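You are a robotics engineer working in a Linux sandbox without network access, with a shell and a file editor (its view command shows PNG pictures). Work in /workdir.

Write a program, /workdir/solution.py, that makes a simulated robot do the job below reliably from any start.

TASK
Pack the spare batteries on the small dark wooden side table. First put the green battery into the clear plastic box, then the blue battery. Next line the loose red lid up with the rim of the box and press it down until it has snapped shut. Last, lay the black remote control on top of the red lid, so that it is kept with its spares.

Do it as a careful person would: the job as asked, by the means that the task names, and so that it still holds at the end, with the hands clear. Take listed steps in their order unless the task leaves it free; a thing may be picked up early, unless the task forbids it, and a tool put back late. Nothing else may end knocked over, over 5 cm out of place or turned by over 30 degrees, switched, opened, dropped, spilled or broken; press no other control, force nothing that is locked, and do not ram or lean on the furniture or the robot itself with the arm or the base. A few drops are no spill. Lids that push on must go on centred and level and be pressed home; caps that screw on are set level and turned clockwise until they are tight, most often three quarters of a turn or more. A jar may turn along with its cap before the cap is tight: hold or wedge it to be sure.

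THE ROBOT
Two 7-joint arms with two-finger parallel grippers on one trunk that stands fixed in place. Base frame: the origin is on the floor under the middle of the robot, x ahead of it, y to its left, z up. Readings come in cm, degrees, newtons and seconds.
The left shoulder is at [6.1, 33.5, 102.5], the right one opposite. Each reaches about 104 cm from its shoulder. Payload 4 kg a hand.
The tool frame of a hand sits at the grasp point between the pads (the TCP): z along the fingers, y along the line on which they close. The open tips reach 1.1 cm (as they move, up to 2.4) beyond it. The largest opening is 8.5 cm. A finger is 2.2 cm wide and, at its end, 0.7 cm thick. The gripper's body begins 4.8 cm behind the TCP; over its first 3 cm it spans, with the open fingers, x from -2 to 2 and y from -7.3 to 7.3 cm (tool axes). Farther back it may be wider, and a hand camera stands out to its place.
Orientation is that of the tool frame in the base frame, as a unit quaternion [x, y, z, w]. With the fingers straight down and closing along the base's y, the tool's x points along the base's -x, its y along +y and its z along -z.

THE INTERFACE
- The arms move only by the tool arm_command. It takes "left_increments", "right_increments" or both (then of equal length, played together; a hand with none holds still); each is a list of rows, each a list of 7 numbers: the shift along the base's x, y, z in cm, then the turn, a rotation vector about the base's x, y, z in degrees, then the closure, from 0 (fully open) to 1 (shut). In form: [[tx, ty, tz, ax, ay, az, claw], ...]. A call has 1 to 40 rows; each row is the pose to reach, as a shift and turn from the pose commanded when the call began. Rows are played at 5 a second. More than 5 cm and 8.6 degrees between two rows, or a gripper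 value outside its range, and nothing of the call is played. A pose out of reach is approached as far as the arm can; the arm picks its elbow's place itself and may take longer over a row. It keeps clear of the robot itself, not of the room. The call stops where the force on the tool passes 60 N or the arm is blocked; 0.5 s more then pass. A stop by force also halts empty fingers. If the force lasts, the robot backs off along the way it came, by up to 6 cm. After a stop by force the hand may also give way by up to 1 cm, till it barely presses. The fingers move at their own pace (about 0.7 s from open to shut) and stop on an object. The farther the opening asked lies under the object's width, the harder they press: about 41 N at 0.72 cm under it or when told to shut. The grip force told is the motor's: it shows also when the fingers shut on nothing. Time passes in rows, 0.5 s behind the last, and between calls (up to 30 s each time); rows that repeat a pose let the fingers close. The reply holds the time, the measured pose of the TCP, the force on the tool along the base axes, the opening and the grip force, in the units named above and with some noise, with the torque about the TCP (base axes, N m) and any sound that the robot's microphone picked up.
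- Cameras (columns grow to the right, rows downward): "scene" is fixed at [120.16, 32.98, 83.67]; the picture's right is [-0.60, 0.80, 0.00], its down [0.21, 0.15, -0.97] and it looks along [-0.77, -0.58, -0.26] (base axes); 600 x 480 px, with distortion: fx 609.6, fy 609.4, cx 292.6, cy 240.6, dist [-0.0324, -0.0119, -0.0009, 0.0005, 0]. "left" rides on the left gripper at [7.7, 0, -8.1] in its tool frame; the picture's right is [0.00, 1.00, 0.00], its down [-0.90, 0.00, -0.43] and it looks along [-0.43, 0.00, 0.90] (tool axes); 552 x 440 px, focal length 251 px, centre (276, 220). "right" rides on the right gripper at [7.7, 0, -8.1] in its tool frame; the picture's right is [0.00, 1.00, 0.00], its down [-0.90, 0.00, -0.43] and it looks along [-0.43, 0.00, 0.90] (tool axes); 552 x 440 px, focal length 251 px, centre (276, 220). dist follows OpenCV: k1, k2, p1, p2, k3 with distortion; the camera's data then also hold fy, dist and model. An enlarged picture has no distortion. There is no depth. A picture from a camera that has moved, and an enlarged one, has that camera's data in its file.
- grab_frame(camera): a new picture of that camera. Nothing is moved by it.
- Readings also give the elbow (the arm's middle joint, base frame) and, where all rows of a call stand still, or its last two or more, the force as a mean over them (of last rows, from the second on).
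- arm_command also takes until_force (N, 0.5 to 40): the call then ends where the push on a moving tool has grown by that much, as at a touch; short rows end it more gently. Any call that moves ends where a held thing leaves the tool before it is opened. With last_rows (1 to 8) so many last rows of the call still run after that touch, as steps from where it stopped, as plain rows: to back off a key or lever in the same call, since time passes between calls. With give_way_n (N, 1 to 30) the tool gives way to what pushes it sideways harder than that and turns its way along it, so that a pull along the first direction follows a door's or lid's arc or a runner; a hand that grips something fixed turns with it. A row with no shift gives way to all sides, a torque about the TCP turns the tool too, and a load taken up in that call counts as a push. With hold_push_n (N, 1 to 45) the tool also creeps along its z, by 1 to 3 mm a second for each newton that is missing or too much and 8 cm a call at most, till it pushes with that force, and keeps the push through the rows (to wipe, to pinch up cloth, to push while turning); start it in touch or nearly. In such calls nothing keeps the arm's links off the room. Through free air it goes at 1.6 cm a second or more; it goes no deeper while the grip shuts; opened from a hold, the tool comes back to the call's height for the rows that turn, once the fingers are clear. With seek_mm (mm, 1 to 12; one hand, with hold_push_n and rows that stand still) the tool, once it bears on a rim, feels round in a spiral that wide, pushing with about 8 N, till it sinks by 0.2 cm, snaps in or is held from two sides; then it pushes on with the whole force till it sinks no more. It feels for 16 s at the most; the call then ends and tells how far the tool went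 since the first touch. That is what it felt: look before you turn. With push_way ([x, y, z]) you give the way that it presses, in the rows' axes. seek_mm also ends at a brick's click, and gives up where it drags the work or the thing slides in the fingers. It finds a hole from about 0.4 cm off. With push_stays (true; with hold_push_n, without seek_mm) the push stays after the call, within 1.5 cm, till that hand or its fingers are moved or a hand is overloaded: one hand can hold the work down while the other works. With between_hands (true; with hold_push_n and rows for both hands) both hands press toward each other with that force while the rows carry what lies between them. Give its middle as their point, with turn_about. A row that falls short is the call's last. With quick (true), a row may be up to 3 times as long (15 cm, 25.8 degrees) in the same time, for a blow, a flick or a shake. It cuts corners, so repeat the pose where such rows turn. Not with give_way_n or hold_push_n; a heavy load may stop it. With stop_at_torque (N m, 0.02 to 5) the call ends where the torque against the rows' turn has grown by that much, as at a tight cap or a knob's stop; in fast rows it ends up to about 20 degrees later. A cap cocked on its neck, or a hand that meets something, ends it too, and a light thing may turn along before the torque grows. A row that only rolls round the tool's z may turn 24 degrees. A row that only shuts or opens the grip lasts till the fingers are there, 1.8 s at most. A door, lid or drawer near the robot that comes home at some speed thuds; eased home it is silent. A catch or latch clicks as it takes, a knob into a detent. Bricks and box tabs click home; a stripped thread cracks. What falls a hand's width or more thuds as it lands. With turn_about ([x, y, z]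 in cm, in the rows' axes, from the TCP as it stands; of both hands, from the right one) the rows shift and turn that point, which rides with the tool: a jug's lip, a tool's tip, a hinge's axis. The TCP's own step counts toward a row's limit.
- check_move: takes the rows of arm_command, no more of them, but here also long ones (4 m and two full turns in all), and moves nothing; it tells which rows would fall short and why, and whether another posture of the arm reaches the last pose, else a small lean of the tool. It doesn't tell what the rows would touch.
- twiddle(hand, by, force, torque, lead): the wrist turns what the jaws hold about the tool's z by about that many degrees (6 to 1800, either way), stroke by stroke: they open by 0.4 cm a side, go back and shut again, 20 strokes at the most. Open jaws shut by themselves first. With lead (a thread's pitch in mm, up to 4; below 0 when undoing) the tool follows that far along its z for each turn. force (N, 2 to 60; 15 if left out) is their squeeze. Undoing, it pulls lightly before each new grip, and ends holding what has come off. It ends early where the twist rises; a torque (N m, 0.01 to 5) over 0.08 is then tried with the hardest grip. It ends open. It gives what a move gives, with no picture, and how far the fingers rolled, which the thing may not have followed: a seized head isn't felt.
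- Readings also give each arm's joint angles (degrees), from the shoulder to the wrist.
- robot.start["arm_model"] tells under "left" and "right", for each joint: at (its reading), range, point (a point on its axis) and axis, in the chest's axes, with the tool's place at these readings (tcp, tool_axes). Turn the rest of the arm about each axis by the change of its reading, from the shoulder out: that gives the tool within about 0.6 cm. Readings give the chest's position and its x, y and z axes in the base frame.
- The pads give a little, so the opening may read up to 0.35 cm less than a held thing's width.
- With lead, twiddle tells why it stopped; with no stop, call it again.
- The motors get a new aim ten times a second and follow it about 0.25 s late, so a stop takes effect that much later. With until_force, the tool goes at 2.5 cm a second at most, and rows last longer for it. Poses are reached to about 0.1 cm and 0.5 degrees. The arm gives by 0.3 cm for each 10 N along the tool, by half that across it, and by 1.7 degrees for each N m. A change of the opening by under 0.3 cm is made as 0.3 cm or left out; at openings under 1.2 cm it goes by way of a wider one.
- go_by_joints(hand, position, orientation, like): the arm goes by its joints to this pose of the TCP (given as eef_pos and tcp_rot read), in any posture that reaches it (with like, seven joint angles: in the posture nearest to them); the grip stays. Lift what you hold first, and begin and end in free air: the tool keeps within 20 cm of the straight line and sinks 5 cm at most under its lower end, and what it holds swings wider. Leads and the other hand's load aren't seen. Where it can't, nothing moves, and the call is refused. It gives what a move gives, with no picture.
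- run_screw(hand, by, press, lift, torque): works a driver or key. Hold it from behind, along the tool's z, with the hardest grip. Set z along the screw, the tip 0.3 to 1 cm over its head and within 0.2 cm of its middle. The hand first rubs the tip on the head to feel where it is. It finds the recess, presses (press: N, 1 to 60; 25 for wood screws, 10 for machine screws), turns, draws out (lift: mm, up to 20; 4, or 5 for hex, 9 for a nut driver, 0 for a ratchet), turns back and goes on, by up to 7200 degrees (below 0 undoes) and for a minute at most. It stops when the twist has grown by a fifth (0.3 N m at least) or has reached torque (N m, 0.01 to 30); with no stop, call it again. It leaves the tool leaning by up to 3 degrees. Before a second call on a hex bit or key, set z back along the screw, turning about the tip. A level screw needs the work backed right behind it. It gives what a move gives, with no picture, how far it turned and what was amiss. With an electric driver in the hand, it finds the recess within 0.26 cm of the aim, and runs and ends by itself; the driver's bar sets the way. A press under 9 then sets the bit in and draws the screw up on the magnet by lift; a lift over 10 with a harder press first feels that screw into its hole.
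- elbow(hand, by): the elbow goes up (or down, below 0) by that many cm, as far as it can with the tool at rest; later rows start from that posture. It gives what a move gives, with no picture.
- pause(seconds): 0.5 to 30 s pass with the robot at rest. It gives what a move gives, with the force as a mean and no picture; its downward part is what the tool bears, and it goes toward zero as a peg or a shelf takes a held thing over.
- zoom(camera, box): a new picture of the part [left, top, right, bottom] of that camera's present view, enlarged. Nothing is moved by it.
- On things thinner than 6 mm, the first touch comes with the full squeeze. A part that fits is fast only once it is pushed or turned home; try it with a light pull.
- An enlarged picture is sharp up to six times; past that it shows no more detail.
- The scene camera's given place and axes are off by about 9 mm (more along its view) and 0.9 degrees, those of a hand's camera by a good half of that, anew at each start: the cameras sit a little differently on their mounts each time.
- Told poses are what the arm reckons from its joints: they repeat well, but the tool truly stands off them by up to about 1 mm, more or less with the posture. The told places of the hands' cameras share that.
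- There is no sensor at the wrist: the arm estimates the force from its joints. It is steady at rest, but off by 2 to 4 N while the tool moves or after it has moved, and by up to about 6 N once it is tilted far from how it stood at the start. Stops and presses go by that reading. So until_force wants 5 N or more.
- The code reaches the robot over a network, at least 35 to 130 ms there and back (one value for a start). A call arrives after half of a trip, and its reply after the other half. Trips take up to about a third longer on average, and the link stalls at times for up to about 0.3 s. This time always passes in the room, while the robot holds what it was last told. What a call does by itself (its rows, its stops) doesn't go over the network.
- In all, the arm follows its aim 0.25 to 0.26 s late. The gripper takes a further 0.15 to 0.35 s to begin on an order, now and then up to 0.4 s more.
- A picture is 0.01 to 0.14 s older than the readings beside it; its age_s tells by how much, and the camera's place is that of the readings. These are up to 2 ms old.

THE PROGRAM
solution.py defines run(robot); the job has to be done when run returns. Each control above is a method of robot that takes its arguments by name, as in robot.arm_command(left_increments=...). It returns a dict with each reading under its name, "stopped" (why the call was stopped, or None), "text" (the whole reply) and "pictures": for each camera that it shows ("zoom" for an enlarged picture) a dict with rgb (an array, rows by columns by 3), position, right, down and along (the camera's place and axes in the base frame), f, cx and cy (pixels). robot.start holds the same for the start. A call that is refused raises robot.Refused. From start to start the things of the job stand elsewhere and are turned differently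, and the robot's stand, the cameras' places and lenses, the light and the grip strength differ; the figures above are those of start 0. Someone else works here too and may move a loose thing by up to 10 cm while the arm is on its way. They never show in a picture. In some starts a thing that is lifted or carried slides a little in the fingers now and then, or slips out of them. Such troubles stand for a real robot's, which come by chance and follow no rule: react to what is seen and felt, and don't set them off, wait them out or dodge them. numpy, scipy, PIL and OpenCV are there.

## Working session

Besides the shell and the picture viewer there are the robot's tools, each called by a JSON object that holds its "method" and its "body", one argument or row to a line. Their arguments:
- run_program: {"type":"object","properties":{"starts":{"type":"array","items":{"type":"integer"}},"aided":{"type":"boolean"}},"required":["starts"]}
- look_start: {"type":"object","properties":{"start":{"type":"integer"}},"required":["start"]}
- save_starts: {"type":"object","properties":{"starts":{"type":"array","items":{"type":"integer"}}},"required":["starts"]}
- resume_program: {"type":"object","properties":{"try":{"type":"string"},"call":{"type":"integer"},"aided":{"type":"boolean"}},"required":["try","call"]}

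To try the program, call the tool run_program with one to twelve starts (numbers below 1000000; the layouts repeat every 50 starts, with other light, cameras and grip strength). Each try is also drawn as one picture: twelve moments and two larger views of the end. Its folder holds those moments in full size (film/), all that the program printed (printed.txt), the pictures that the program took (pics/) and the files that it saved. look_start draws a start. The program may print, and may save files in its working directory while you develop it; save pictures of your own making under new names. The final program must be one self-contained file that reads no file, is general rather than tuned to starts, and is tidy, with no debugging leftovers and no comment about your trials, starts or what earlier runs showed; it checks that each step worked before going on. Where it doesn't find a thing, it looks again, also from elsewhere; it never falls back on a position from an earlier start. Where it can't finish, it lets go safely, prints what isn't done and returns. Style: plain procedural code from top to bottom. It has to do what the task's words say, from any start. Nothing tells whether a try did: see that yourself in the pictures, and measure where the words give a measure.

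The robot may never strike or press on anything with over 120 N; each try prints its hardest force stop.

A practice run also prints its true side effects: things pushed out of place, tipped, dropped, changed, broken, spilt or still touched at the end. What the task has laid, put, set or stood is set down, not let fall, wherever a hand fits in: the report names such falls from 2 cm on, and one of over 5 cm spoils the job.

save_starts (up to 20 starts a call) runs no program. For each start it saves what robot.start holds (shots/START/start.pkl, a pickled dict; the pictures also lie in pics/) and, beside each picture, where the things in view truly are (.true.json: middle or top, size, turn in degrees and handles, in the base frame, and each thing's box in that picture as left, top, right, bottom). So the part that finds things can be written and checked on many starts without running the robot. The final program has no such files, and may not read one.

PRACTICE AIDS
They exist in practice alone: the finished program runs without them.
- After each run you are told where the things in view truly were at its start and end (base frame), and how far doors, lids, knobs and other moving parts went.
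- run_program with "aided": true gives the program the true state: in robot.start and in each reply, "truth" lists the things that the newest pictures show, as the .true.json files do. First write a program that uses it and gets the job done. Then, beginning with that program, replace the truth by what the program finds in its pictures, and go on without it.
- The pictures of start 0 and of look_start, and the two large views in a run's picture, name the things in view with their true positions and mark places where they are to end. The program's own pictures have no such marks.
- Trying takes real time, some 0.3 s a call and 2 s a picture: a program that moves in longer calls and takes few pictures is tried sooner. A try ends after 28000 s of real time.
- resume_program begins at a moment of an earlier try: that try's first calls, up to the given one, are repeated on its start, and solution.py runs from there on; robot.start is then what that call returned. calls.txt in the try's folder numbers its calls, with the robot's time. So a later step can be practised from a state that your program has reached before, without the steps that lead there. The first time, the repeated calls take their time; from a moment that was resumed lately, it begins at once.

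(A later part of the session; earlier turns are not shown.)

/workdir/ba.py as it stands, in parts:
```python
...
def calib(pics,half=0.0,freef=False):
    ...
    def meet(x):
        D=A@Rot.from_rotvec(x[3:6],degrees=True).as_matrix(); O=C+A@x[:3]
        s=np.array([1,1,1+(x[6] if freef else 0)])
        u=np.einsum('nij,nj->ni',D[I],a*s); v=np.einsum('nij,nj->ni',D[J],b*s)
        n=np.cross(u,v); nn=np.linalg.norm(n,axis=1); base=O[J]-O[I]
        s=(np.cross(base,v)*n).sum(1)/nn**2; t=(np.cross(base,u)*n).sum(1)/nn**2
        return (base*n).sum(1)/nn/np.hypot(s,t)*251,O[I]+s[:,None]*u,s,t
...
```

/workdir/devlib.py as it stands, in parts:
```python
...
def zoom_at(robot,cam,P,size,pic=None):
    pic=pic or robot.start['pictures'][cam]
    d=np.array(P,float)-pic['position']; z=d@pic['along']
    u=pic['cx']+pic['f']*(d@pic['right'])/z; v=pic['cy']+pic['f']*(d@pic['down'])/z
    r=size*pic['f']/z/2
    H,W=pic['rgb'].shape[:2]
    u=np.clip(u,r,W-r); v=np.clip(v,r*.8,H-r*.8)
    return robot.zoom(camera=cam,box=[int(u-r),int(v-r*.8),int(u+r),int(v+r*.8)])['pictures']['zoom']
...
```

View /workdir/pics/z.png

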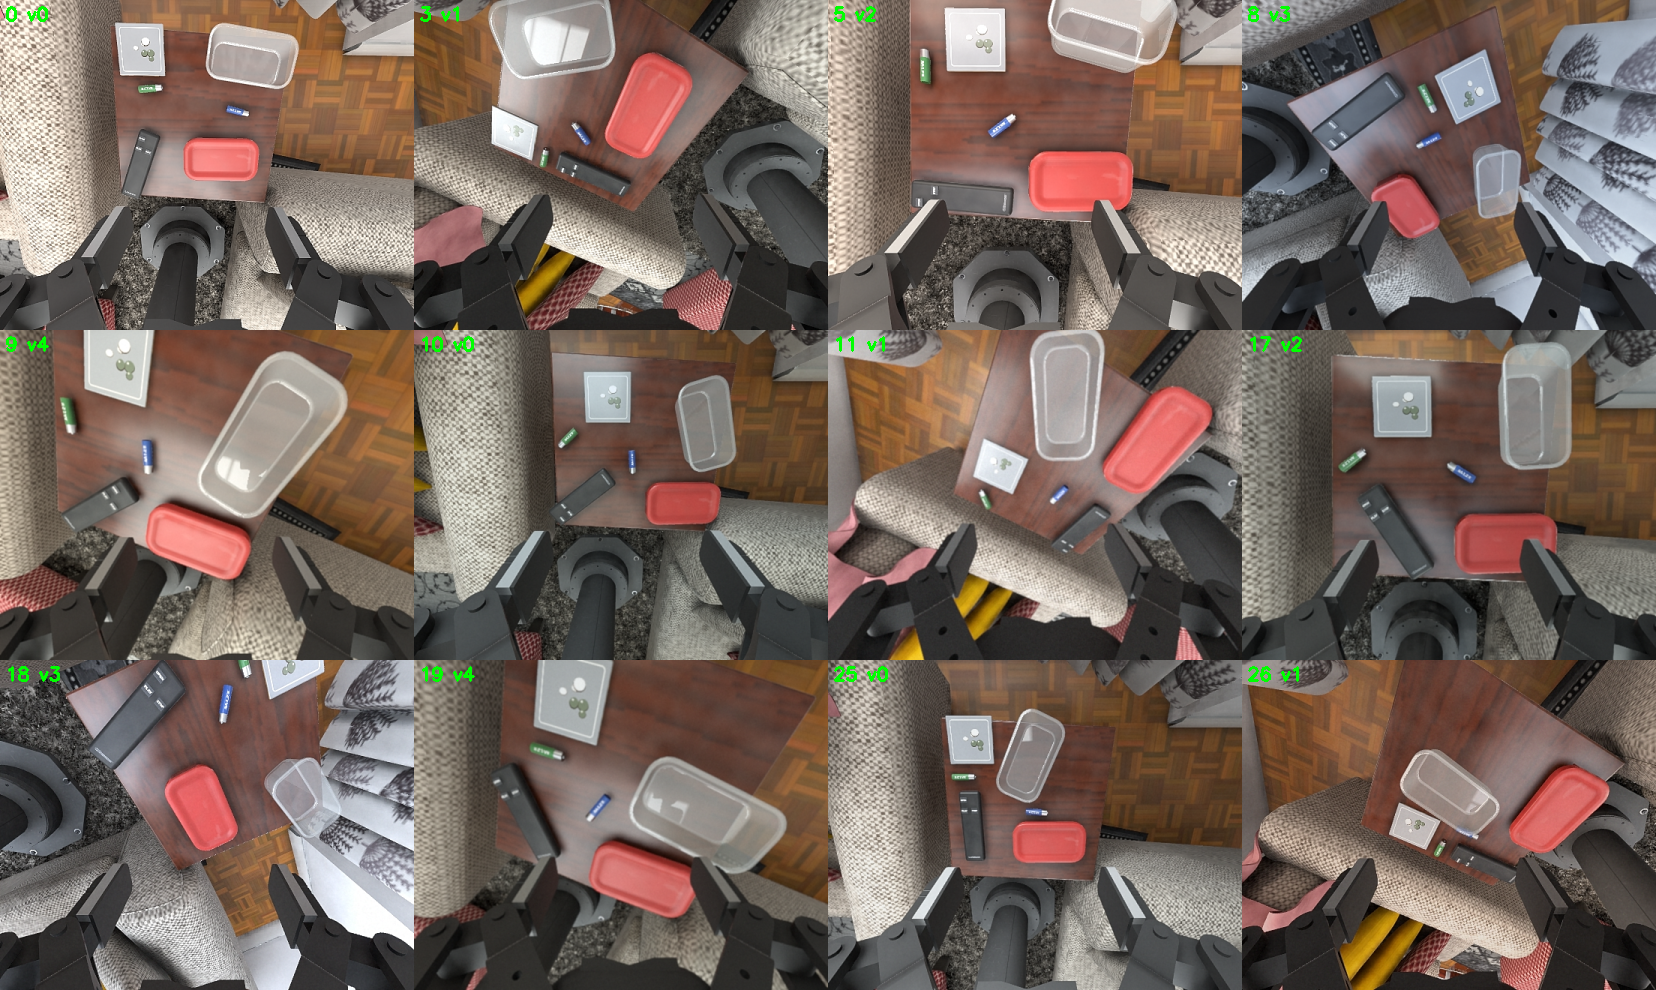

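```bash
mkdir -p /workdir/src; cd /workdir; cat > src/a_head.py <<'EOF'
"""Pack two batteries into a clear box, snap its lid shut and lay the remote control on top.

The right arm does the job, guided by its hand camera. Units: cm, degrees, newtons.
"""
from itertools import combinations, product
from types import SimpleNamespace

import cv2
import numpy as np
from scipy.optimize import least_squares
from scipy.spatial.transform import Rotation

UP = np.array([0.0, 0.0, 1.0])

# The things, as rounded slabs. A thing's x axis is its long one and its position is the middle of its top.
# outline: length, width and corner radius of what the camera follows; wall: the height of that outline.
SHAPES = {
    "green": dict(outline=(4.0, 1.4, 0.2), wall=0.0, size=(5.0, 1.4, 1.4), stands=0.7),
    "blue": dict(outline=(4.0, 1.4, 0.2), wall=0.0, size=(5.0, 1.4, 1.4), stands=0.7),
    "remote": dict(outline=(17.0, 4.8, 0.6), wall=1.8, size=(17.0, 4.8, 1.8), stands=1.8),
    "lid": dict(outline=(17.0, 9.8, 2.8), wall=1.7, size=(17.6, 9.8, 2.7), stands=2.7),
    "box": dict(outline=(16.1, 8.9, 2.3), wall=0.0, size=(16.6, 9.4, 6.1), stands=5.9),
}
EOF
cat > src/b_geom.py <<'EOF'


# ---------------------------------------------------------------- geometry

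def turn(yaw, pitch=0.0, roll=0.0):
    return Rotation.from_euler("ZYX", [yaw, pitch, roll], degrees=True).as_matrix()


def tool_axes(angles):
    """The tool frame for (yaw, pitch, roll); all zero is fingers down, camera toward the robot."""
    return turn(*angles) * [-1, 1, -1]


def yaw_of(axes):
    return np.degrees(np.arctan2(axes[1, 0], axes[0, 0]))


def tilt_of(axes):
    return np.degrees(np.arccos(min(1.0, axes[2, 2])))


def unit(v):
    return v / np.linalg.norm(v, axis=-1, keepdims=True)


def outline(length, width, radius, gap):
    """Points, about `gap` apart, and outward normals of a rounded rectangle."""
    a, b = length / 2 - radius, width / 2 - radius
    spread = lambda span: (np.arange(n := max(1, round(span / gap))) + 0.5) / n
    quarter = [(a, b * t, 0) for t in spread(b)] + [(a * t, b, 90) for t in spread(a)]
    quarter += [(a, b, 90 * t) for t in spread(radius * np.pi / 2)]
    x, y, angle = np.array(quarter).T
    normals = np.c_[np.cos(np.radians(angle)), np.sin(np.radians(angle)), 0 * x]
    points = np.c_[x, y, 0 * x] + radius * normals
    mirrors = [(1, 1, 1), (-1, 1, 1), (-1, -1, 1), (1, -1, 1)]
    return np.vstack([points * m for m in mirrors]), np.vstack([normals * m for m in mirrors])


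def tip_length(opening):
    """How far the finger tips reach beyond the TCP."""
    return np.sqrt(5.715 ** 2 - (opening / 2 - 0.49) ** 2) - 3.29


def finger_blocks(opening):
    """Both fingers with their links, as (x, y, z) ranges in the tool frame."""
    h, e = opening / 2, tip_length(opening)
    half = [((-1.1, 1.1), (h, h + 0.7), (e - 3.75, e)),
            ((-0.75, 0.75), (h, h + 1.4), (e - 4.2, e - 0.6)),
            ((-1.9, 1.9), (h - 0.3, h + 3.0), (e - 5.7, e - 4.1)),
            ((-1.9, 1.9), (h, (h + 10.0) / 2), (-6.0, e - 5.7)),
            ((-2.0, 2.0), (0.0, 7.0), (-9.0, -6.0)),
            ((-2.0, 2.0), (0.0, 4.2), (-6.0, -4.8))]
    return half + [(x, (-y[1], -y[0]), z) for x, y, z in half]
EOF
cat > src/c_vision.py <<'EOF'


# ---------------------------------------------------------------- vision

def project(view, points):
    """Pixel columns and rows of points in the base frame."""
    local = (points - view.origin) @ view.axes
    return view.centre + view.f * local[..., :2] / np.maximum(local[..., 2:], 0.1)


def sample(view, picture, points):
    """The values of one of a view's pictures at a 2D array of points; zero outside."""
    return cv2.remap(picture, project(view, points).astype(np.float32), None, cv2.INTER_LINEAR)


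def hide(view, corners):
    """Mark what lies behind a convex body as not seen."""
    hull = cv2.convexHull(np.clip(project(view, corners), -9000, 9000).astype(np.int32))
    cv2.fillConvexPoly(view.seen, hull, 0.0)
    cv2.polylines(view.seen, [hull], True, 0.0, 9)


def make_view(picture, tcp, axes, opening):
    """A picture with its camera, a mask of what the fingers leave free, and a channel for each thing."""
    camera = Rotation.from_matrix(np.array([picture["right"], picture["down"], picture["along"]]).T)
    rgb = cv2.GaussianBlur(picture["rgb"].astype(np.float32), (0, 0), 0.6)
    view = SimpleNamespace(origin=np.array(picture["position"], float), axes=camera.as_matrix(), f=picture["f"],
                           centre=np.array([picture["cx"], picture["cy"]]) - 0.5, rgb=picture["rgb"],
                           seen=np.ones(rgb.shape[:2], np.float32))
    for block in finger_blocks(opening):
        hide(view, tcp + np.array(list(product(*block))) @ axes.T)
    r, g, b = cv2.split(rgb)
    level = rgb.max(axis=2)
    view.channel = {
        "green": (g - np.maximum(r, b)) / (level + 30) / 0.25,
        "blue": (b - np.maximum(r, g)) / (level + 30) / 0.3,
        "lid": (r - g - np.maximum(g - b, 0) - 45) / 55,
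        "remote": np.minimum(1.2 - (r - g) / (level + 10) / 0.15, (150 - level) / 50),
        "box": np.log(rgb.min(axis=2) + 20),
    }
    return view


def remount(view, mount):
    """Correct a view's camera by a shift and a turn, both in its own axes."""
    view.origin = view.origin + view.axes @ mount[:3]
    view.axes = view.axes @ Rotation.from_rotvec(mount[3:], degrees=True).as_matrix()
    return view


def calibrate(views):
    """How the camera really sits on the hand, and points of the room, from features shared between views."""
    found = []
    for view in views:
        grey = cv2.createCLAHE(2.0, (6, 6)).apply(cv2.cvtColor(view.rgb, cv2.COLOR_RGB2GRAY))
        sift = cv2.SIFT_create(3000, contrastThreshold=0.02, enable_precise_upscale=True)
        keys, marks = sift.detectAndCompute(grey, view.seen.astype(np.uint8))
        rays = np.c_[(np.array([key.pt for key in keys]) - view.centre) / view.f, np.ones(len(keys))]
        found.append((rays, np.sqrt(marks / marks.sum(axis=1, keepdims=True))))
    pairs = []
    for i, j in combinations(range(len(views)), 2):
        unlike = 1 - found[i][1] @ found[j][1].T
        best, two = unlike.argmin(axis=1), np.partition(unlike, 1, axis=1)
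        good = (unlike.argmin(axis=0)[best] == np.arange(len(best))) & (two[:, 0] < 0.64 * two[:, 1])
        pairs.append(np.c_[np.tile([i, j], (good.sum(), 1)), found[i][0][good], found[j][0][best[good]]])
    pairs = np.vstack(pairs)
    first, second = pairs[:, :2].astype(int).T
    all_axes, all_origins = np.array([v.axes for v in views]), np.array([v.origin for v in views])

    def meet(mount):
        axes = all_axes @ Rotation.from_rotvec(mount[3:], degrees=True).as_matrix()
        origins = all_origins + all_axes @ mount[:3]
        u = np.einsum("nij,nj->ni", axes[first], pairs[:, 2:5])
        v = np.einsum("nij,nj->ni", axes[second], pairs[:, 5:8])
        base, across = origins[second] - origins[first], np.cross(u, v)
        s, t = ((np.cross(base, w) * across).sum(axis=1) / (across ** 2).sum(axis=1) for w in (v, u))
        miss = (base * unit(across)).sum(axis=1) / np.hypot(s, t) * views[0].f
        return miss, origins[first] + s[:, None] * u, (np.minimum(s, t) > 12) & (s < 200)

    mount = np.zeros(6)
    for gate in (12.0, 4.0, 1.2):
        miss, points, ahead = meet(mount)
        good = ahead & (abs(miss) < gate)
        mount = least_squares(lambda m: np.r_[meet(m)[0][good], 0.6 * m], mount, loss="soft_l1", f_scale=gate / 4).x
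    return mount, meet(mount)[1][good]


def plan_view(views, name, middle, span, cell):
    """A thing's channel on a level square of cells round `middle`, averaged over the views that see it."""
    steps = np.arange(-span, span, cell)
    points = middle + np.stack(np.meshgrid(steps, steps, [0.0]), axis=-1)[:, :, 0]
    total, count = 0.0, 0.0
    for view in views:
        value, seen = sample(view, view.channel[name], points), sample(view, view.seen, points)
        if name == "box":
            value = np.clip((value - cv2.GaussianBlur(value, (0, 0), 0.6 / cell)) / 0.1, -1, 1)
            seen = cv2.erode(seen, np.ones((5, 5)))
        else:
            value = np.clip(value, 0, 1)
        total, count = total + value * seen, count + seen
    return points, total / np.maximum(count, 1)


def search(views, name, middle, span, cell=0.25):
    """The best match of a thing's outline on the level plane through `middle`: score, position, yaw."""
    length, width, radius = SHAPES[name]["outline"]
    points, values = plan_view(views, name, middle, span + length / 2 + 2, cell)
    steps = np.arange(-(n := int((np.hypot(length, width) / 2 + 1.5) / cell)), n + 1) * cell
    grid = np.stack(np.meshgrid(steps, steps), axis=-1)
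    allowed = np.linalg.norm(points - middle, axis=2) < span
    best = (-np.inf, middle, 0.0)
    for yaw in range(0, 180, 4 if length > 6 else 10):
        beyond = abs(grid @ turn(yaw)[:2, :2]) - [length / 2 - radius, width / 2 - radius]
        outside = np.linalg.norm(np.maximum(beyond, 0), axis=2) + np.minimum(beyond.max(axis=2), 0) - radius
        if name == "box":
            pattern = (ring := abs(outside) < 0.22) / ring.sum()
        else:
            inner, border = outside < 0, (outside > 0.2) & (outside < 1.2)
            pattern = inner / inner.sum() - border / border.sum()
        score = np.where(allowed, cv2.filter2D(values, -1, pattern.astype(np.float32)), -1)
        if score.max() > best[0]:
            best = (float(score.max()), points[np.unravel_index(score.argmax(), score.shape)], yaw)
    return best


def edges(view, name, position, axes, reach):
    """Look across a thing's outline for its edge (for the box: the bright line of its rim).

    Gives the outline's points in the thing's frame, for each the plane through the camera and the edge
    found, and how clear that edge is.
    """
    shape = SHAPES[name]
    points, normals = outline(*shape["outline"], 0.3)
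    if name == "lid":
        clear_of_tabs = abs(points[:, 1]) > 2.7
        points, normals = points[clear_of_tabs], normals[clear_of_tabs]
    facing = (((view.origin - position) @ axes - points) * normals).sum(axis=1) > 0
    points = points - np.outer(facing * shape["wall"], UP)
    spots, outward = position + points @ axes.T, normals @ axes.T
    along = np.cross(axes[:, 2], outward)
    steps = np.arange(-reach - 0.6, reach + 0.61, 0.04)
    lines = spots[:, None] + steps[:, None] * outward[:, None]
    profile = np.mean([sample(view, view.channel[name], lines + d * along[:, None]) for d in (-0.1, 0, 0.1)], axis=0)
    x = np.linspace(-0.6, 0.6, 31)
    if name == "box":
        kernel = (1 - (x / 0.22) ** 2) * np.exp(-0.5 * (x / 0.22) ** 2)
        kernel = 6 * (kernel - kernel.mean())
        kernel *= 6 / kernel[kernel > 0].sum()
    else:
        kernel = -x * np.exp(-0.5 * (x / 0.09) ** 2)
        kernel /= kernel[kernel > 0].sum()
        profile = np.clip(profile, -0.2, 1.0)
    response = cv2.filter2D(profile, -1, kernel[None].astype(np.float32))[:, 15:-15]
    steps, rows = steps[15:-15], np.arange(len(points))
    peak = (response * (1 - 0.4 * (steps / reach) ** 2))[:, 1:-1].argmax(axis=1) + 1
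    before, clarity, after = (response[rows, peak + d] for d in (-1, 0, 1))
    offset = steps[peak] + 0.02 * np.clip((after - before) / np.maximum(2 * clarity - before - after, 1e-6), -1, 1)
    planes = unit(np.cross(spots + offset[:, None] * outward - view.origin, along))
    seen = sample(view, view.seen, lines[:, 8:-8]).min(axis=1) > 0.99
    return points[seen], planes[seen], np.clip(clarity[seen] / 0.5, 0, 1)


def fit(views, name, position, axes, height_play, tilt_play, reaches=(1.0, 0.6, 0.3, 0.3)):
    """Move a thing's outline onto its edges in the views. `match` is the share of the outline that agrees."""
    start, start_axes, change = np.array(position, float), axes, np.zeros(6)
    stiffness = 0.1 / np.array([5, 5, height_play, tilt_play, tilt_play, 30])

    def moved(c):
        return start + c[:3], Rotation.from_rotvec(c[3:], degrees=True).as_matrix() @ start_axes

    for reach in reaches:
        found = [edges(view, name, *moved(change), reach) for view in views]
        points, planes, weights = (np.concatenate(part) for part in zip(*found))
        origins = np.concatenate([np.tile(view.origin, (len(f[0]), 1)) for view, f in zip(views, found)])

        def misses(c):
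            position, axes = moved(c)
            return ((position + points @ axes.T - origins) * planes).sum(axis=1)

        for _ in range(4):
            trust = weights / np.sqrt(1 + (misses(change) / (reach / 3)) ** 2)
            change = least_squares(lambda c: np.r_[misses(c) * trust, c * stiffness], change).x
    position, axes = moved(change)
    agree = (abs(misses(change)) < 0.15) & (weights > 0.4)
    return SimpleNamespace(name=name, position=position, axes=axes, match=agree.sum() / max(len(agree), 12),
                           support=int(agree.sum()))
EOF
cat > vt.py <<'EOF'
import pickle,glob,time,sys,os
exec(''.join(open(f'/workdir/src/{n}.py').read() for n in ('a_head','b_geom','c_vision')))
np.set_printoptions(suppress=True,precision=2,linewidth=200)
STARTS=[0,3,5,8,9,10,11,17,18,19,25,26]
def load(s):
    V,T=pickle.load(open(f'/workdir/runs/019_start{s}/survey.pkl','rb'))
    views=[make_view(p,p['tcp'],Rotation.from_quat(p['quat']).as_matrix(),p['width']) for p in V]
    f=f'/workdir/runs/019_start{s}/cal.pkl'
    if not os.path.exists(f): pickle.dump(calibrate(views),open(f,'wb'))
    m,P=pickle.load(open(f,'rb'))
    tr={}
    bs=sorted([t for t in T if t['name']=='rechargeable battery'],key=lambda t:-t['centre'][1])
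    for n,t in zip(('green','blue'),bs): tr[n]=(np.array(t['centre']),t['yaw']+90)
    for t in T:
        if t['name']=='food box': tr['box']=(np.array([*t['centre'][:2],52.9]),t['yaw'])
        if t['name']=='lid': tr['lid']=(np.array(t['centre'])+[0,0,.88],t['yaw'])
        if t['name']=='disc player remote': tr['remote']=(np.array(t['centre'])+[0,0,.9],t['yaw']+90)
    return [remount(v,m) for v in views],m,P,tr
if __name__=='__main__':
  for s in STARTS:
    t=time.time(); views,m,P,tr=load(s); print('==',s,m,len(P),round(time.time()-t,1))
    for n in SHAPES:
        t=time.time()
        sc,p,y=search(views,n,np.array([66,-11,47+SHAPES[n]['stands']]),35)
        th=fit(views,n,p,turn(y),2,5 if n=='lid' else .1)
        print('  %-6s sc %.2f match %.2f'%(n,sc,th.match),th.position-tr[n][0],'yaw %.1f tilt %.1f'%((yaw_of(th.axes)-tr[n][1]+90)%180-90,tilt_of(th.axes)),round(time.time()-t,1))
EOF
python3 --version; python3 vt.py
```

```text
Python 3.13.15
== 0 [ 0.46 -0.5  -0.17 -0.46  0.51 -0.59] 943 0.9
  green  sc 0.69 match 0.83 [-0.11  0.81  0.08] yaw 0.1 tilt 0.0 0.2
  blue   sc 0.73 match 0.96 [0.18 0.57 0.11] yaw 0.6 tilt 0.0 0.2
  remote sc 0.63 match 0.63 [-0.21  0.06 -0.63] yaw 0.0 tilt 0.0 0.4
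  lid    sc 0.92 match 0.98 [-0.13 -0.15 -0.3 ] yaw -0.0 tilt 2.6 0.4
  box    sc 0.46 match 0.44 [-1.28 39.98 -0.08] yaw 82.3 tilt 0.0 0.4
== 3 [ 0.09  0.45  0.61 -0.1  -0.49  0.05] 825 1.0
  green  sc 0.69 match 0.82 [-0.01  0.83  0.06] yaw -0.5 tilt 0.0 0.2
  blue   sc 0.74 match 0.83 [-0.59  0.34  0.19] yaw 0.0 tilt 0.0 0.2
  remote sc 0.83 match 0.64 [-0.03 -0.04 -0.56] yaw 0.1 tilt 0.1 0.4
  lid    sc 0.95 match 0.97 [-0.01 -0.03 -0.29] yaw -0.0 tilt 1.2 0.4
  box    sc 0.46 match 0.89 [ 0.17 -0.12 -0.38] yaw -0.4 tilt 0.3 0.4
== 5 [ 0.96  0.13  0.82 -0.01  0.13 -0.2 ] 934 0.9
  green  sc 0.79 match 0.94 [-0.46  0.17 -0.35] yaw 1.0 tilt 0.0 0.2
  blue   sc 0.68 match 0.82 [-0.46  0.55  0.2 ] yaw -0.1 tilt 0.0 0.2
  remote sc 0.53 match 0.45 [-0.13  0.07 -1.12] yaw 0.0 tilt 0.0 0.4
  lid    sc 0.90 match 0.95 [-0.07 -0.11 -0.36] yaw -0.5 tilt 5.5 0.4
  box    sc 0.47 match 0.34 [11.19  1.58  1.17] yaw -42.8 tilt 0.0 0.4
== 8 [ 0.05 -0.28 -1.02 -0.13 -0.55 -0.21] 1777 1.0
  green  sc 0.53 match 0.84 [0.09 0.77 0.42] yaw 0.8 tilt 0.0 0.2
  blue   sc 0.74 match 0.81 [0.72 0.03 0.13] yaw -0.0 tilt 0.0 0.2
  remote sc 0.36 match 0.33 [-15.71   9.61   0.17] yaw -14.3 tilt 0.0 0.4
  lid    sc 0.78 match 0.98 [-0.12 -0.14 -0.24] yaw -0.7 tilt 1.7 0.4
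  box    sc 0.59 match 0.89 [ 0.16 -0.22 -0.37] yaw 0.6 tilt 0.2 0.4
== 9 [ 0.2  -0.02  0.19  0.39 -0.02  0.53] 891 0.9
  green  sc 0.76 match 0.82 [ 0.68  0.24 -0.26] yaw 0.3 tilt 0.0 0.2
  blue   sc 0.73 match 0.89 [0.49 0.18 0.12] yaw -1.0 tilt 0.0 0.2
  remote sc 0.51 match 0.57 [ 0.36 -0.3  -0.81] yaw 0.2 tilt 0.0 0.4
  lid    sc 0.90 match 0.96 [-0.29  0.   -0.31] yaw -1.0 tilt 2.6 0.4
  box    sc 0.48 match 0.77 [-0.12 -0.11 -0.41] yaw -0.4 tilt 0.3 0.4
== 10 [-0.21  0.2   1.28  0.1   0.21 -0.03] 1277 0.8
  green  sc 0.73 match 0.92 [ 0.38 -0.63  0.06] yaw -0.5 tilt 0.0 0.2
  blue   sc 0.76 match 0.91 [ 0.63 -0.07 -0.13] yaw -0.0 tilt 0.0 0.2
  remote sc 0.57 match 0.63 [-0.13  0.07 -0.19] yaw -0.9 tilt 0.1 0.4
  lid    sc 0.86 match 0.96 [-0.11 -0.36 -0.47] yaw -0.9 tilt 5.9 0.4
  box    sc 0.45 match 0.37 [ 6.02 46.74  0.3 ] yaw -25.4 tilt 0.1 0.4
== 11 [-0.19  0.3  -0.72 -0.25 -0.25 -0.01] 1025 1.0
  green  sc 0.66 match 0.67 [-0.46  0.56  0.11] yaw -2.4 tilt 0.0 0.2
  blue   sc 0.76 match 0.59 [ 0.04 -0.73  0.25] yaw -1.6 tilt 0.0 0.2
  remote sc 0.61 match 0.39 [-0.33  0.15 -0.81] yaw 1.2 tilt 0.0 0.3
  lid    sc 0.88 match 0.97 [-0.07 -0.23 -0.2 ] yaw -0.9 tilt 5.1 0.4
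  box    sc 0.57 match 0.85 [ 0.04 -0.28 -0.39] yaw -0.1 tilt 0.3 0.4
== 17 [ 0.15 -0.25  0.55  0.4  -0.09  0.37] 707 0.9
  green  sc 0.64 match 0.76 [-0.44  0.48  0.46] yaw -1.1 tilt 0.0 0.2
  blue   sc 0.79 match 0.63 [-0.33 -0.6   0.36] yaw -1.7 tilt 0.0 0.2
  remote sc 0.47 match 0.47 [-0.01  0.03 -0.26] yaw -0.4 tilt 0.0 0.4
  lid    sc 0.82 match 0.96 [-0.22 -0.14 -0.33] yaw -1.0 tilt 6.0 0.4
  box    sc 0.58 match 0.90 [ 0.1  -0.13 -0.25] yaw 0.0 tilt 0.3 0.3
== 18 [ 0.49 -0.11  0.39  0.13  0.12 -0.06] 775 0.8
  green  sc 0.64 match 0.84 [ 0.09  0.61 -0.05] yaw -0.8 tilt 0.0 0.2
  blue   sc 0.79 match 0.85 [0.53 0.45 0.06] yaw 0.0 tilt 0.0 0.2
  remote sc 0.48 match 0.52 [ 0.04 -0.17 -0.57] yaw 0.1 tilt 0.0 0.3
  lid    sc 0.93 match 0.94 [-0.02 -0.2  -0.44] yaw -0.5 tilt 1.0 0.4
  box    sc 0.47 match 0.34 [13.48  4.43  0.53] yaw -5.2 tilt 0.0 0.4
== 19 [-0.22  0.29 -0.04  0.42  0.37  0.08] 1688 1.1
  green  sc 0.68 match 0.86 [0.05 0.73 0.06] yaw -0.2 tilt 0.0 0.2
  blue   sc 0.75 match 0.85 [ 0.58 -0.21  0.12] yaw -0.3 tilt 0.0 0.2
  remote sc 0.68 match 0.60 [-0.02  0.11 -0.71] yaw -0.7 tilt 0.1 0.4
  lid    sc 0.89 match 0.98 [-0.16 -0.07 -0.45] yaw -0.9 tilt 1.8 0.4
  box    sc 0.54 match 0.48 [ 5.72 47.41  0.71] yaw -86.4 tilt 0.2 0.4
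== 25 [ 0.41 -0.31 -0.02  0.12 -0.05  0.4 ] 981 0.9
  green  sc 0.66 match 0.86 [0.13 0.94 0.14] yaw -0.9 tilt 0.0 0.2
  blue   sc 0.69 match 0.68 [0.13 0.77 0.3 ] yaw 0.4 tilt 0.0 0.2
  remote sc 0.84 match 0.60 [ 0.02  0.16 -0.61] yaw -0.2 tilt 0.0 0.4
  lid    sc 0.92 match 0.99 [-0.03  0.09 -0.16] yaw -0.5 tilt 1.3 0.4
  box    sc 0.55 match 0.69 [ 0.12  0.09 -0.3 ] yaw -0.2 tilt 0.2 0.4
== 26 [ 0.21  0.29  0.37 -0.05  0.24  0.32] 819 0.9
  green  sc 0.64 match 0.82 [0.13 0.89 0.12] yaw -0.6 tilt 0.0 0.2
  blue   sc 0.53 match 0.91 [0.73 0.01 0.34] yaw -0.6 tilt 0.0 0.2
  remote sc 0.62 match 0.43 [-0.14 -0.12 -0.32] yaw -0.3 tilt 0.0 0.4
  lid    sc 0.89 match 0.95 [-0.05 -0.   -0.15] yaw -1.1 tilt 2.3 0.4
  box    sc 0.51 match 0.57 [ 0.02  0.06 -0.21] yaw -0.8 tilt 0.2 0.4
```

```bash
cd /workdir && ls && cat src/a_head.py src/b_geom.py src/c_vision.py
```

```text
ba.py
cams.py
devlib.py
exp.py
gm.py
kin.py
mont.py
pics
rect.py
runs
sheet.py
shots
solution.py
src
start0
summ.py
truths.py
views_fixed.pkl
vt.py
"""Pack two batteries into a clear box, snap its lid shut and lay the remote control on top.

The right arm does the job, guided by its hand camera. Units: cm, degrees, newtons.
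"""
from itertools import combinations, product
from types import SimpleNamespace

import cv2
import numpy as np
from scipy.optimize import least_squares
from scipy.spatial.transform import Rotation

UP = np.array([0.0, 0.0, 1.0])

# The things, as rounded slabs. A thing's x axis is its long one and its position is the middle of its top.
# outline: length, width and corner radius of what the camera follows; wall: the height of that outline.
SHAPES = {
    "green": dict(outline=(4.0, 1.4, 0.2), wall=0.0, size=(5.0, 1.4, 1.4), stands=0.7),
    "blue": dict(outline=(4.0, 1.4, 0.2), wall=0.0, size=(5.0, 1.4, 1.4), stands=0.7),
    "remote": dict(outline=(17.0, 4.8, 0.6), wall=1.8, size=(17.0, 4.8, 1.8), stands=1.8),
    "lid": dict(outline=(17.0, 9.8, 2.8), wall=1.7, size=(17.6, 9.8, 2.7), stands=2.7),
    "box": dict(outline=(16.1, 8.9, 2.3), wall=0.0, size=(16.6, 9.4, 6.1), stands=5.9),
}


# ---------------------------------------------------------------- geometry

def turn(yaw, pitch=0.0, roll=0.0):
    return Rotation.from_euler("ZYX", [yaw, pitch, roll], degrees=True).as_matrix()


def tool_axes(angles):
    """The tool frame for (yaw, pitch, roll); all zero is fingers down, camera toward the robot."""
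    return turn(*angles) * [-1, 1, -1]


def yaw_of(axes):
    return np.degrees(np.arctan2(axes[1, 0], axes[0, 0]))


def tilt_of(axes):
    return np.degrees(np.arccos(min(1.0, axes[2, 2])))


def unit(v):
    return v / np.linalg.norm(v, axis=-1, keepdims=True)


def outline(length, width, radius, gap):
    """Points, about `gap` apart, and outward normals of a rounded rectangle."""
    a, b = length / 2 - radius, width / 2 - radius
    spread = lambda span: (np.arange(n := max(1, round(span / gap))) + 0.5) / n
    quarter = [(a, b * t, 0) for t in spread(b)] + [(a * t, b, 90) for t in spread(a)]
    quarter += [(a, b, 90 * t) for t in spread(radius * np.pi / 2)]
    x, y, angle = np.array(quarter).T
    normals = np.c_[np.cos(np.radians(angle)), np.sin(np.radians(angle)), 0 * x]
    points = np.c_[x, y, 0 * x] + radius * normals
    mirrors = [(1, 1, 1), (-1, 1, 1), (-1, -1, 1), (1, -1, 1)]
    return np.vstack([points * m for m in mirrors]), np.vstack([normals * m for m in mirrors])


def tip_length(opening):
    """How far the finger tips reach beyond the TCP."""
    return np.sqrt(5.715 ** 2 - (opening / 2 - 0.49) ** 2) - 3.29


def finger_blocks(opening):
    """Both fingers with their links, as (x, y, z) ranges in the tool frame."""
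    h, e = opening / 2, tip_length(opening)
    half = [((-1.1, 1.1), (h, h + 0.7), (e - 3.75, e)),
            ((-0.75, 0.75), (h, h + 1.4), (e - 4.2, e - 0.6)),
            ((-1.9, 1.9), (h - 0.3, h + 3.0), (e - 5.7, e - 4.1)),
            ((-1.9, 1.9), (h, (h + 10.0) / 2), (-6.0, e - 5.7)),
            ((-2.0, 2.0), (0.0, 7.0), (-9.0, -6.0)),
            ((-2.0, 2.0), (0.0, 4.2), (-6.0, -4.8))]
    return half + [(x, (-y[1], -y[0]), z) for x, y, z in half]


# ---------------------------------------------------------------- vision

def project(view, points):
    """Pixel columns and rows of points in the base frame."""
    local = (points - view.origin) @ view.axes
    return view.centre + view.f * local[..., :2] / np.maximum(local[..., 2:], 0.1)


def sample(view, picture, points):
    """The values of one of a view's pictures at a 2D array of points; zero outside."""
    return cv2.remap(picture, project(view, points).astype(np.float32), None, cv2.INTER_LINEAR)


def hide(view, corners):
    """Mark what lies behind a convex body as not seen."""
    hull = cv2.convexHull(np.clip(project(view, corners), -9000, 9000).astype(np.int32))
    cv2.fillConvexPoly(view.seen, hull, 0.0)
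    cv2.polylines(view.seen, [hull], True, 0.0, 9)


def make_view(picture, tcp, axes, opening):
    """A picture with its camera, a mask of what the fingers leave free, and a channel for each thing."""
    camera = Rotation.from_matrix(np.array([picture["right"], picture["down"], picture["along"]]).T)
    rgb = cv2.GaussianBlur(picture["rgb"].astype(np.float32), (0, 0), 0.6)
    view = SimpleNamespace(origin=np.array(picture["position"], float), axes=camera.as_matrix(), f=picture["f"],
                           centre=np.array([picture["cx"], picture["cy"]]) - 0.5, rgb=picture["rgb"],
                           seen=np.ones(rgb.shape[:2], np.float32))
    for block in finger_blocks(opening):
        hide(view, tcp + np.array(list(product(*block))) @ axes.T)
    r, g, b = cv2.split(rgb)
    level = rgb.max(axis=2)
    view.channel = {
        "green": (g - np.maximum(r, b)) / (level + 30) / 0.25,
        "blue": (b - np.maximum(r, g)) / (level + 30) / 0.3,
        "lid": (r - g - np.maximum(g - b, 0) - 45) / 55,
        "remote": np.minimum(1.2 - (r - g) / (level + 10) / 0.15, (150 - level) / 50),
        "box": np.log(rgb.min(axis=2) + 20),
    }
    return view


def remount(view, mount):
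    """Correct a view's camera by a shift and a turn, both in its own axes."""
    view.origin = view.origin + view.axes @ mount[:3]
    view.axes = view.axes @ Rotation.from_rotvec(mount[3:], degrees=True).as_matrix()
    return view


def calibrate(views):
    """How the camera really sits on the hand, and points of the room, from features shared between views."""
    found = []
    for view in views:
        grey = cv2.createCLAHE(2.0, (6, 6)).apply(cv2.cvtColor(view.rgb, cv2.COLOR_RGB2GRAY))
        sift = cv2.SIFT_create(3000, contrastThreshold=0.02, enable_precise_upscale=True)
        keys, marks = sift.detectAndCompute(grey, view.seen.astype(np.uint8))
        rays = np.c_[(np.array([key.pt for key in keys]) - view.centre) / view.f, np.ones(len(keys))]
        found.append((rays, np.sqrt(marks / marks.sum(axis=1, keepdims=True))))
    pairs = []
    for i, j in combinations(range(len(views)), 2):
        unlike = 1 - found[i][1] @ found[j][1].T
        best, two = unlike.argmin(axis=1), np.partition(unlike, 1, axis=1)
        good = (unlike.argmin(axis=0)[best] == np.arange(len(best))) & (two[:, 0] < 0.64 * two[:, 1])
        pairs.append(np.c_[np.tile([i, j], (good.sum(), 1)), found[i][0][good], found[j][0][best[good]]])
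    pairs = np.vstack(pairs)
    first, second = pairs[:, :2].astype(int).T
    all_axes, all_origins = np.array([v.axes for v in views]), np.array([v.origin for v in views])

    def meet(mount):
        axes = all_axes @ Rotation.from_rotvec(mount[3:], degrees=True).as_matrix()
        origins = all_origins + all_axes @ mount[:3]
        u = np.einsum("nij,nj->ni", axes[first], pairs[:, 2:5])
        v = np.einsum("nij,nj->ni", axes[second], pairs[:, 5:8])
        base, across = origins[second] - origins[first], np.cross(u, v)
        s, t = ((np.cross(base, w) * across).sum(axis=1) / (across ** 2).sum(axis=1) for w in (v, u))
        miss = (base * unit(across)).sum(axis=1) / np.hypot(s, t) * views[0].f
        return miss, origins[first] + s[:, None] * u, (np.minimum(s, t) > 12) & (s < 200)

    mount = np.zeros(6)
    for gate in (12.0, 4.0, 1.2):
        miss, points, ahead = meet(mount)
        good = ahead & (abs(miss) < gate)
        mount = least_squares(lambda m: np.r_[meet(m)[0][good], 0.6 * m], mount, loss="soft_l1", f_scale=gate / 4).x
    return mount, meet(mount)[1][good]


def plan_view(views, name, middle, span, cell):
    """A thing's channel on a level square of cells round `middle`, averaged over the views that see it."""
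    steps = np.arange(-span, span, cell)
    points = middle + np.stack(np.meshgrid(steps, steps, [0.0]), axis=-1)[:, :, 0]
    total, count = 0.0, 0.0
    for view in views:
        value, seen = sample(view, view.channel[name], points), sample(view, view.seen, points)
        if name == "box":
            value = np.clip((value - cv2.GaussianBlur(value, (0, 0), 0.6 / cell)) / 0.1, -1, 1)
            seen = cv2.erode(seen, np.ones((5, 5)))
        else:
            value = np.clip(value, 0, 1)
        total, count = total + value * seen, count + seen
    return points, total / np.maximum(count, 1)


def search(views, name, middle, span, cell=0.25):
    """The best match of a thing's outline on the level plane through `middle`: score, position, yaw."""
    length, width, radius = SHAPES[name]["outline"]
    points, values = plan_view(views, name, middle, span + length / 2 + 2, cell)
    steps = np.arange(-(n := int((np.hypot(length, width) / 2 + 1.5) / cell)), n + 1) * cell
    grid = np.stack(np.meshgrid(steps, steps), axis=-1)
    allowed = np.linalg.norm(points - middle, axis=2) < span
    best = (-np.inf, middle, 0.0)
    for yaw in range(0, 180, 4 if length > 6 else 10):
        beyond = abs(grid @ turn(yaw)[:2, :2]) - [length / 2 - radius, width / 2 - radius]
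        outside = np.linalg.norm(np.maximum(beyond, 0), axis=2) + np.minimum(beyond.max(axis=2), 0) - radius
        if name == "box":
            pattern = (ring := abs(outside) < 0.22) / ring.sum()
        else:
            inner, border = outside < 0, (outside > 0.2) & (outside < 1.2)
            pattern = inner / inner.sum() - border / border.sum()
        score = np.where(allowed, cv2.filter2D(values, -1, pattern.astype(np.float32)), -1)
        if score.max() > best[0]:
            best = (float(score.max()), points[np.unravel_index(score.argmax(), score.shape)], yaw)
    return best


def edges(view, name, position, axes, reach):
    """Look across a thing's outline for its edge (for the box: the bright line of its rim).

    Gives the outline's points in the thing's frame, for each the plane through the camera and the edge
    found, and how clear that edge is.
    """
    shape = SHAPES[name]
    points, normals = outline(*shape["outline"], 0.3)
    if name == "lid":
        clear_of_tabs = abs(points[:, 1]) > 2.7
        points, normals = points[clear_of_tabs], normals[clear_of_tabs]
    facing = (((view.origin - position) @ axes - points) * normals).sum(axis=1) > 0
    points = points - np.outer(facing * shape["wall"], UP)
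    spots, outward = position + points @ axes.T, normals @ axes.T
    along = np.cross(axes[:, 2], outward)
    steps = np.arange(-reach - 0.6, reach + 0.61, 0.04)
    lines = spots[:, None] + steps[:, None] * outward[:, None]
    profile = np.mean([sample(view, view.channel[name], lines + d * along[:, None]) for d in (-0.1, 0, 0.1)], axis=0)
    x = np.linspace(-0.6, 0.6, 31)
    if name == "box":
        kernel = (1 - (x / 0.22) ** 2) * np.exp(-0.5 * (x / 0.22) ** 2)
        kernel = 6 * (kernel - kernel.mean())
        kernel *= 6 / kernel[kernel > 0].sum()
    else:
        kernel = -x * np.exp(-0.5 * (x / 0.09) ** 2)
        kernel /= kernel[kernel > 0].sum()
        profile = np.clip(profile, -0.2, 1.0)
    response = cv2.filter2D(profile, -1, kernel[None].astype(np.float32))[:, 15:-15]
    steps, rows = steps[15:-15], np.arange(len(points))
    peak = (response * (1 - 0.4 * (steps / reach) ** 2))[:, 1:-1].argmax(axis=1) + 1
    before, clarity, after = (response[rows, peak + d] for d in (-1, 0, 1))
    offset = steps[peak] + 0.02 * np.clip((after - before) / np.maximum(2 * clarity - before - after, 1e-6), -1, 1)
    planes = unit(np.cross(spots + offset[:, None] * outward - view.origin, along))
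    seen = sample(view, view.seen, lines[:, 8:-8]).min(axis=1) > 0.99
    return points[seen], planes[seen], np.clip(clarity[seen] / 0.5, 0, 1)


def fit(views, name, position, axes, height_play, tilt_play, reaches=(1.0, 0.6, 0.3, 0.3)):
    """Move a thing's outline onto its edges in the views. `match` is the share of the outline that agrees."""
    start, start_axes, change = np.array(position, float), axes, np.zeros(6)
    stiffness = 0.1 / np.array([5, 5, height_play, tilt_play, tilt_play, 30])

    def moved(c):
        return start + c[:3], Rotation.from_rotvec(c[3:], degrees=True).as_matrix() @ start_axes

    for reach in reaches:
        found = [edges(view, name, *moved(change), reach) for view in views]
        points, planes, weights = (np.concatenate(part) for part in zip(*found))
        origins = np.concatenate([np.tile(view.origin, (len(f[0]), 1)) for view, f in zip(views, found)])

        def misses(c):
            position, axes = moved(c)
            return ((position + points @ axes.T - origins) * planes).sum(axis=1)

        for _ in range(4):
            trust = weights / np.sqrt(1 + (misses(change) / (reach / 3)) ** 2)
            change = least_squares(lambda c: np.r_[misses(c) * trust, c * stiffness], change).x
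    position, axes = moved(change)
    agree = (abs(misses(change)) < 0.15) & (weights > 0.4)
    return SimpleNamespace(name=name, position=position, axes=axes, match=agree.sum() / max(len(agree), 12),
                           support=int(agree.sum()))
```

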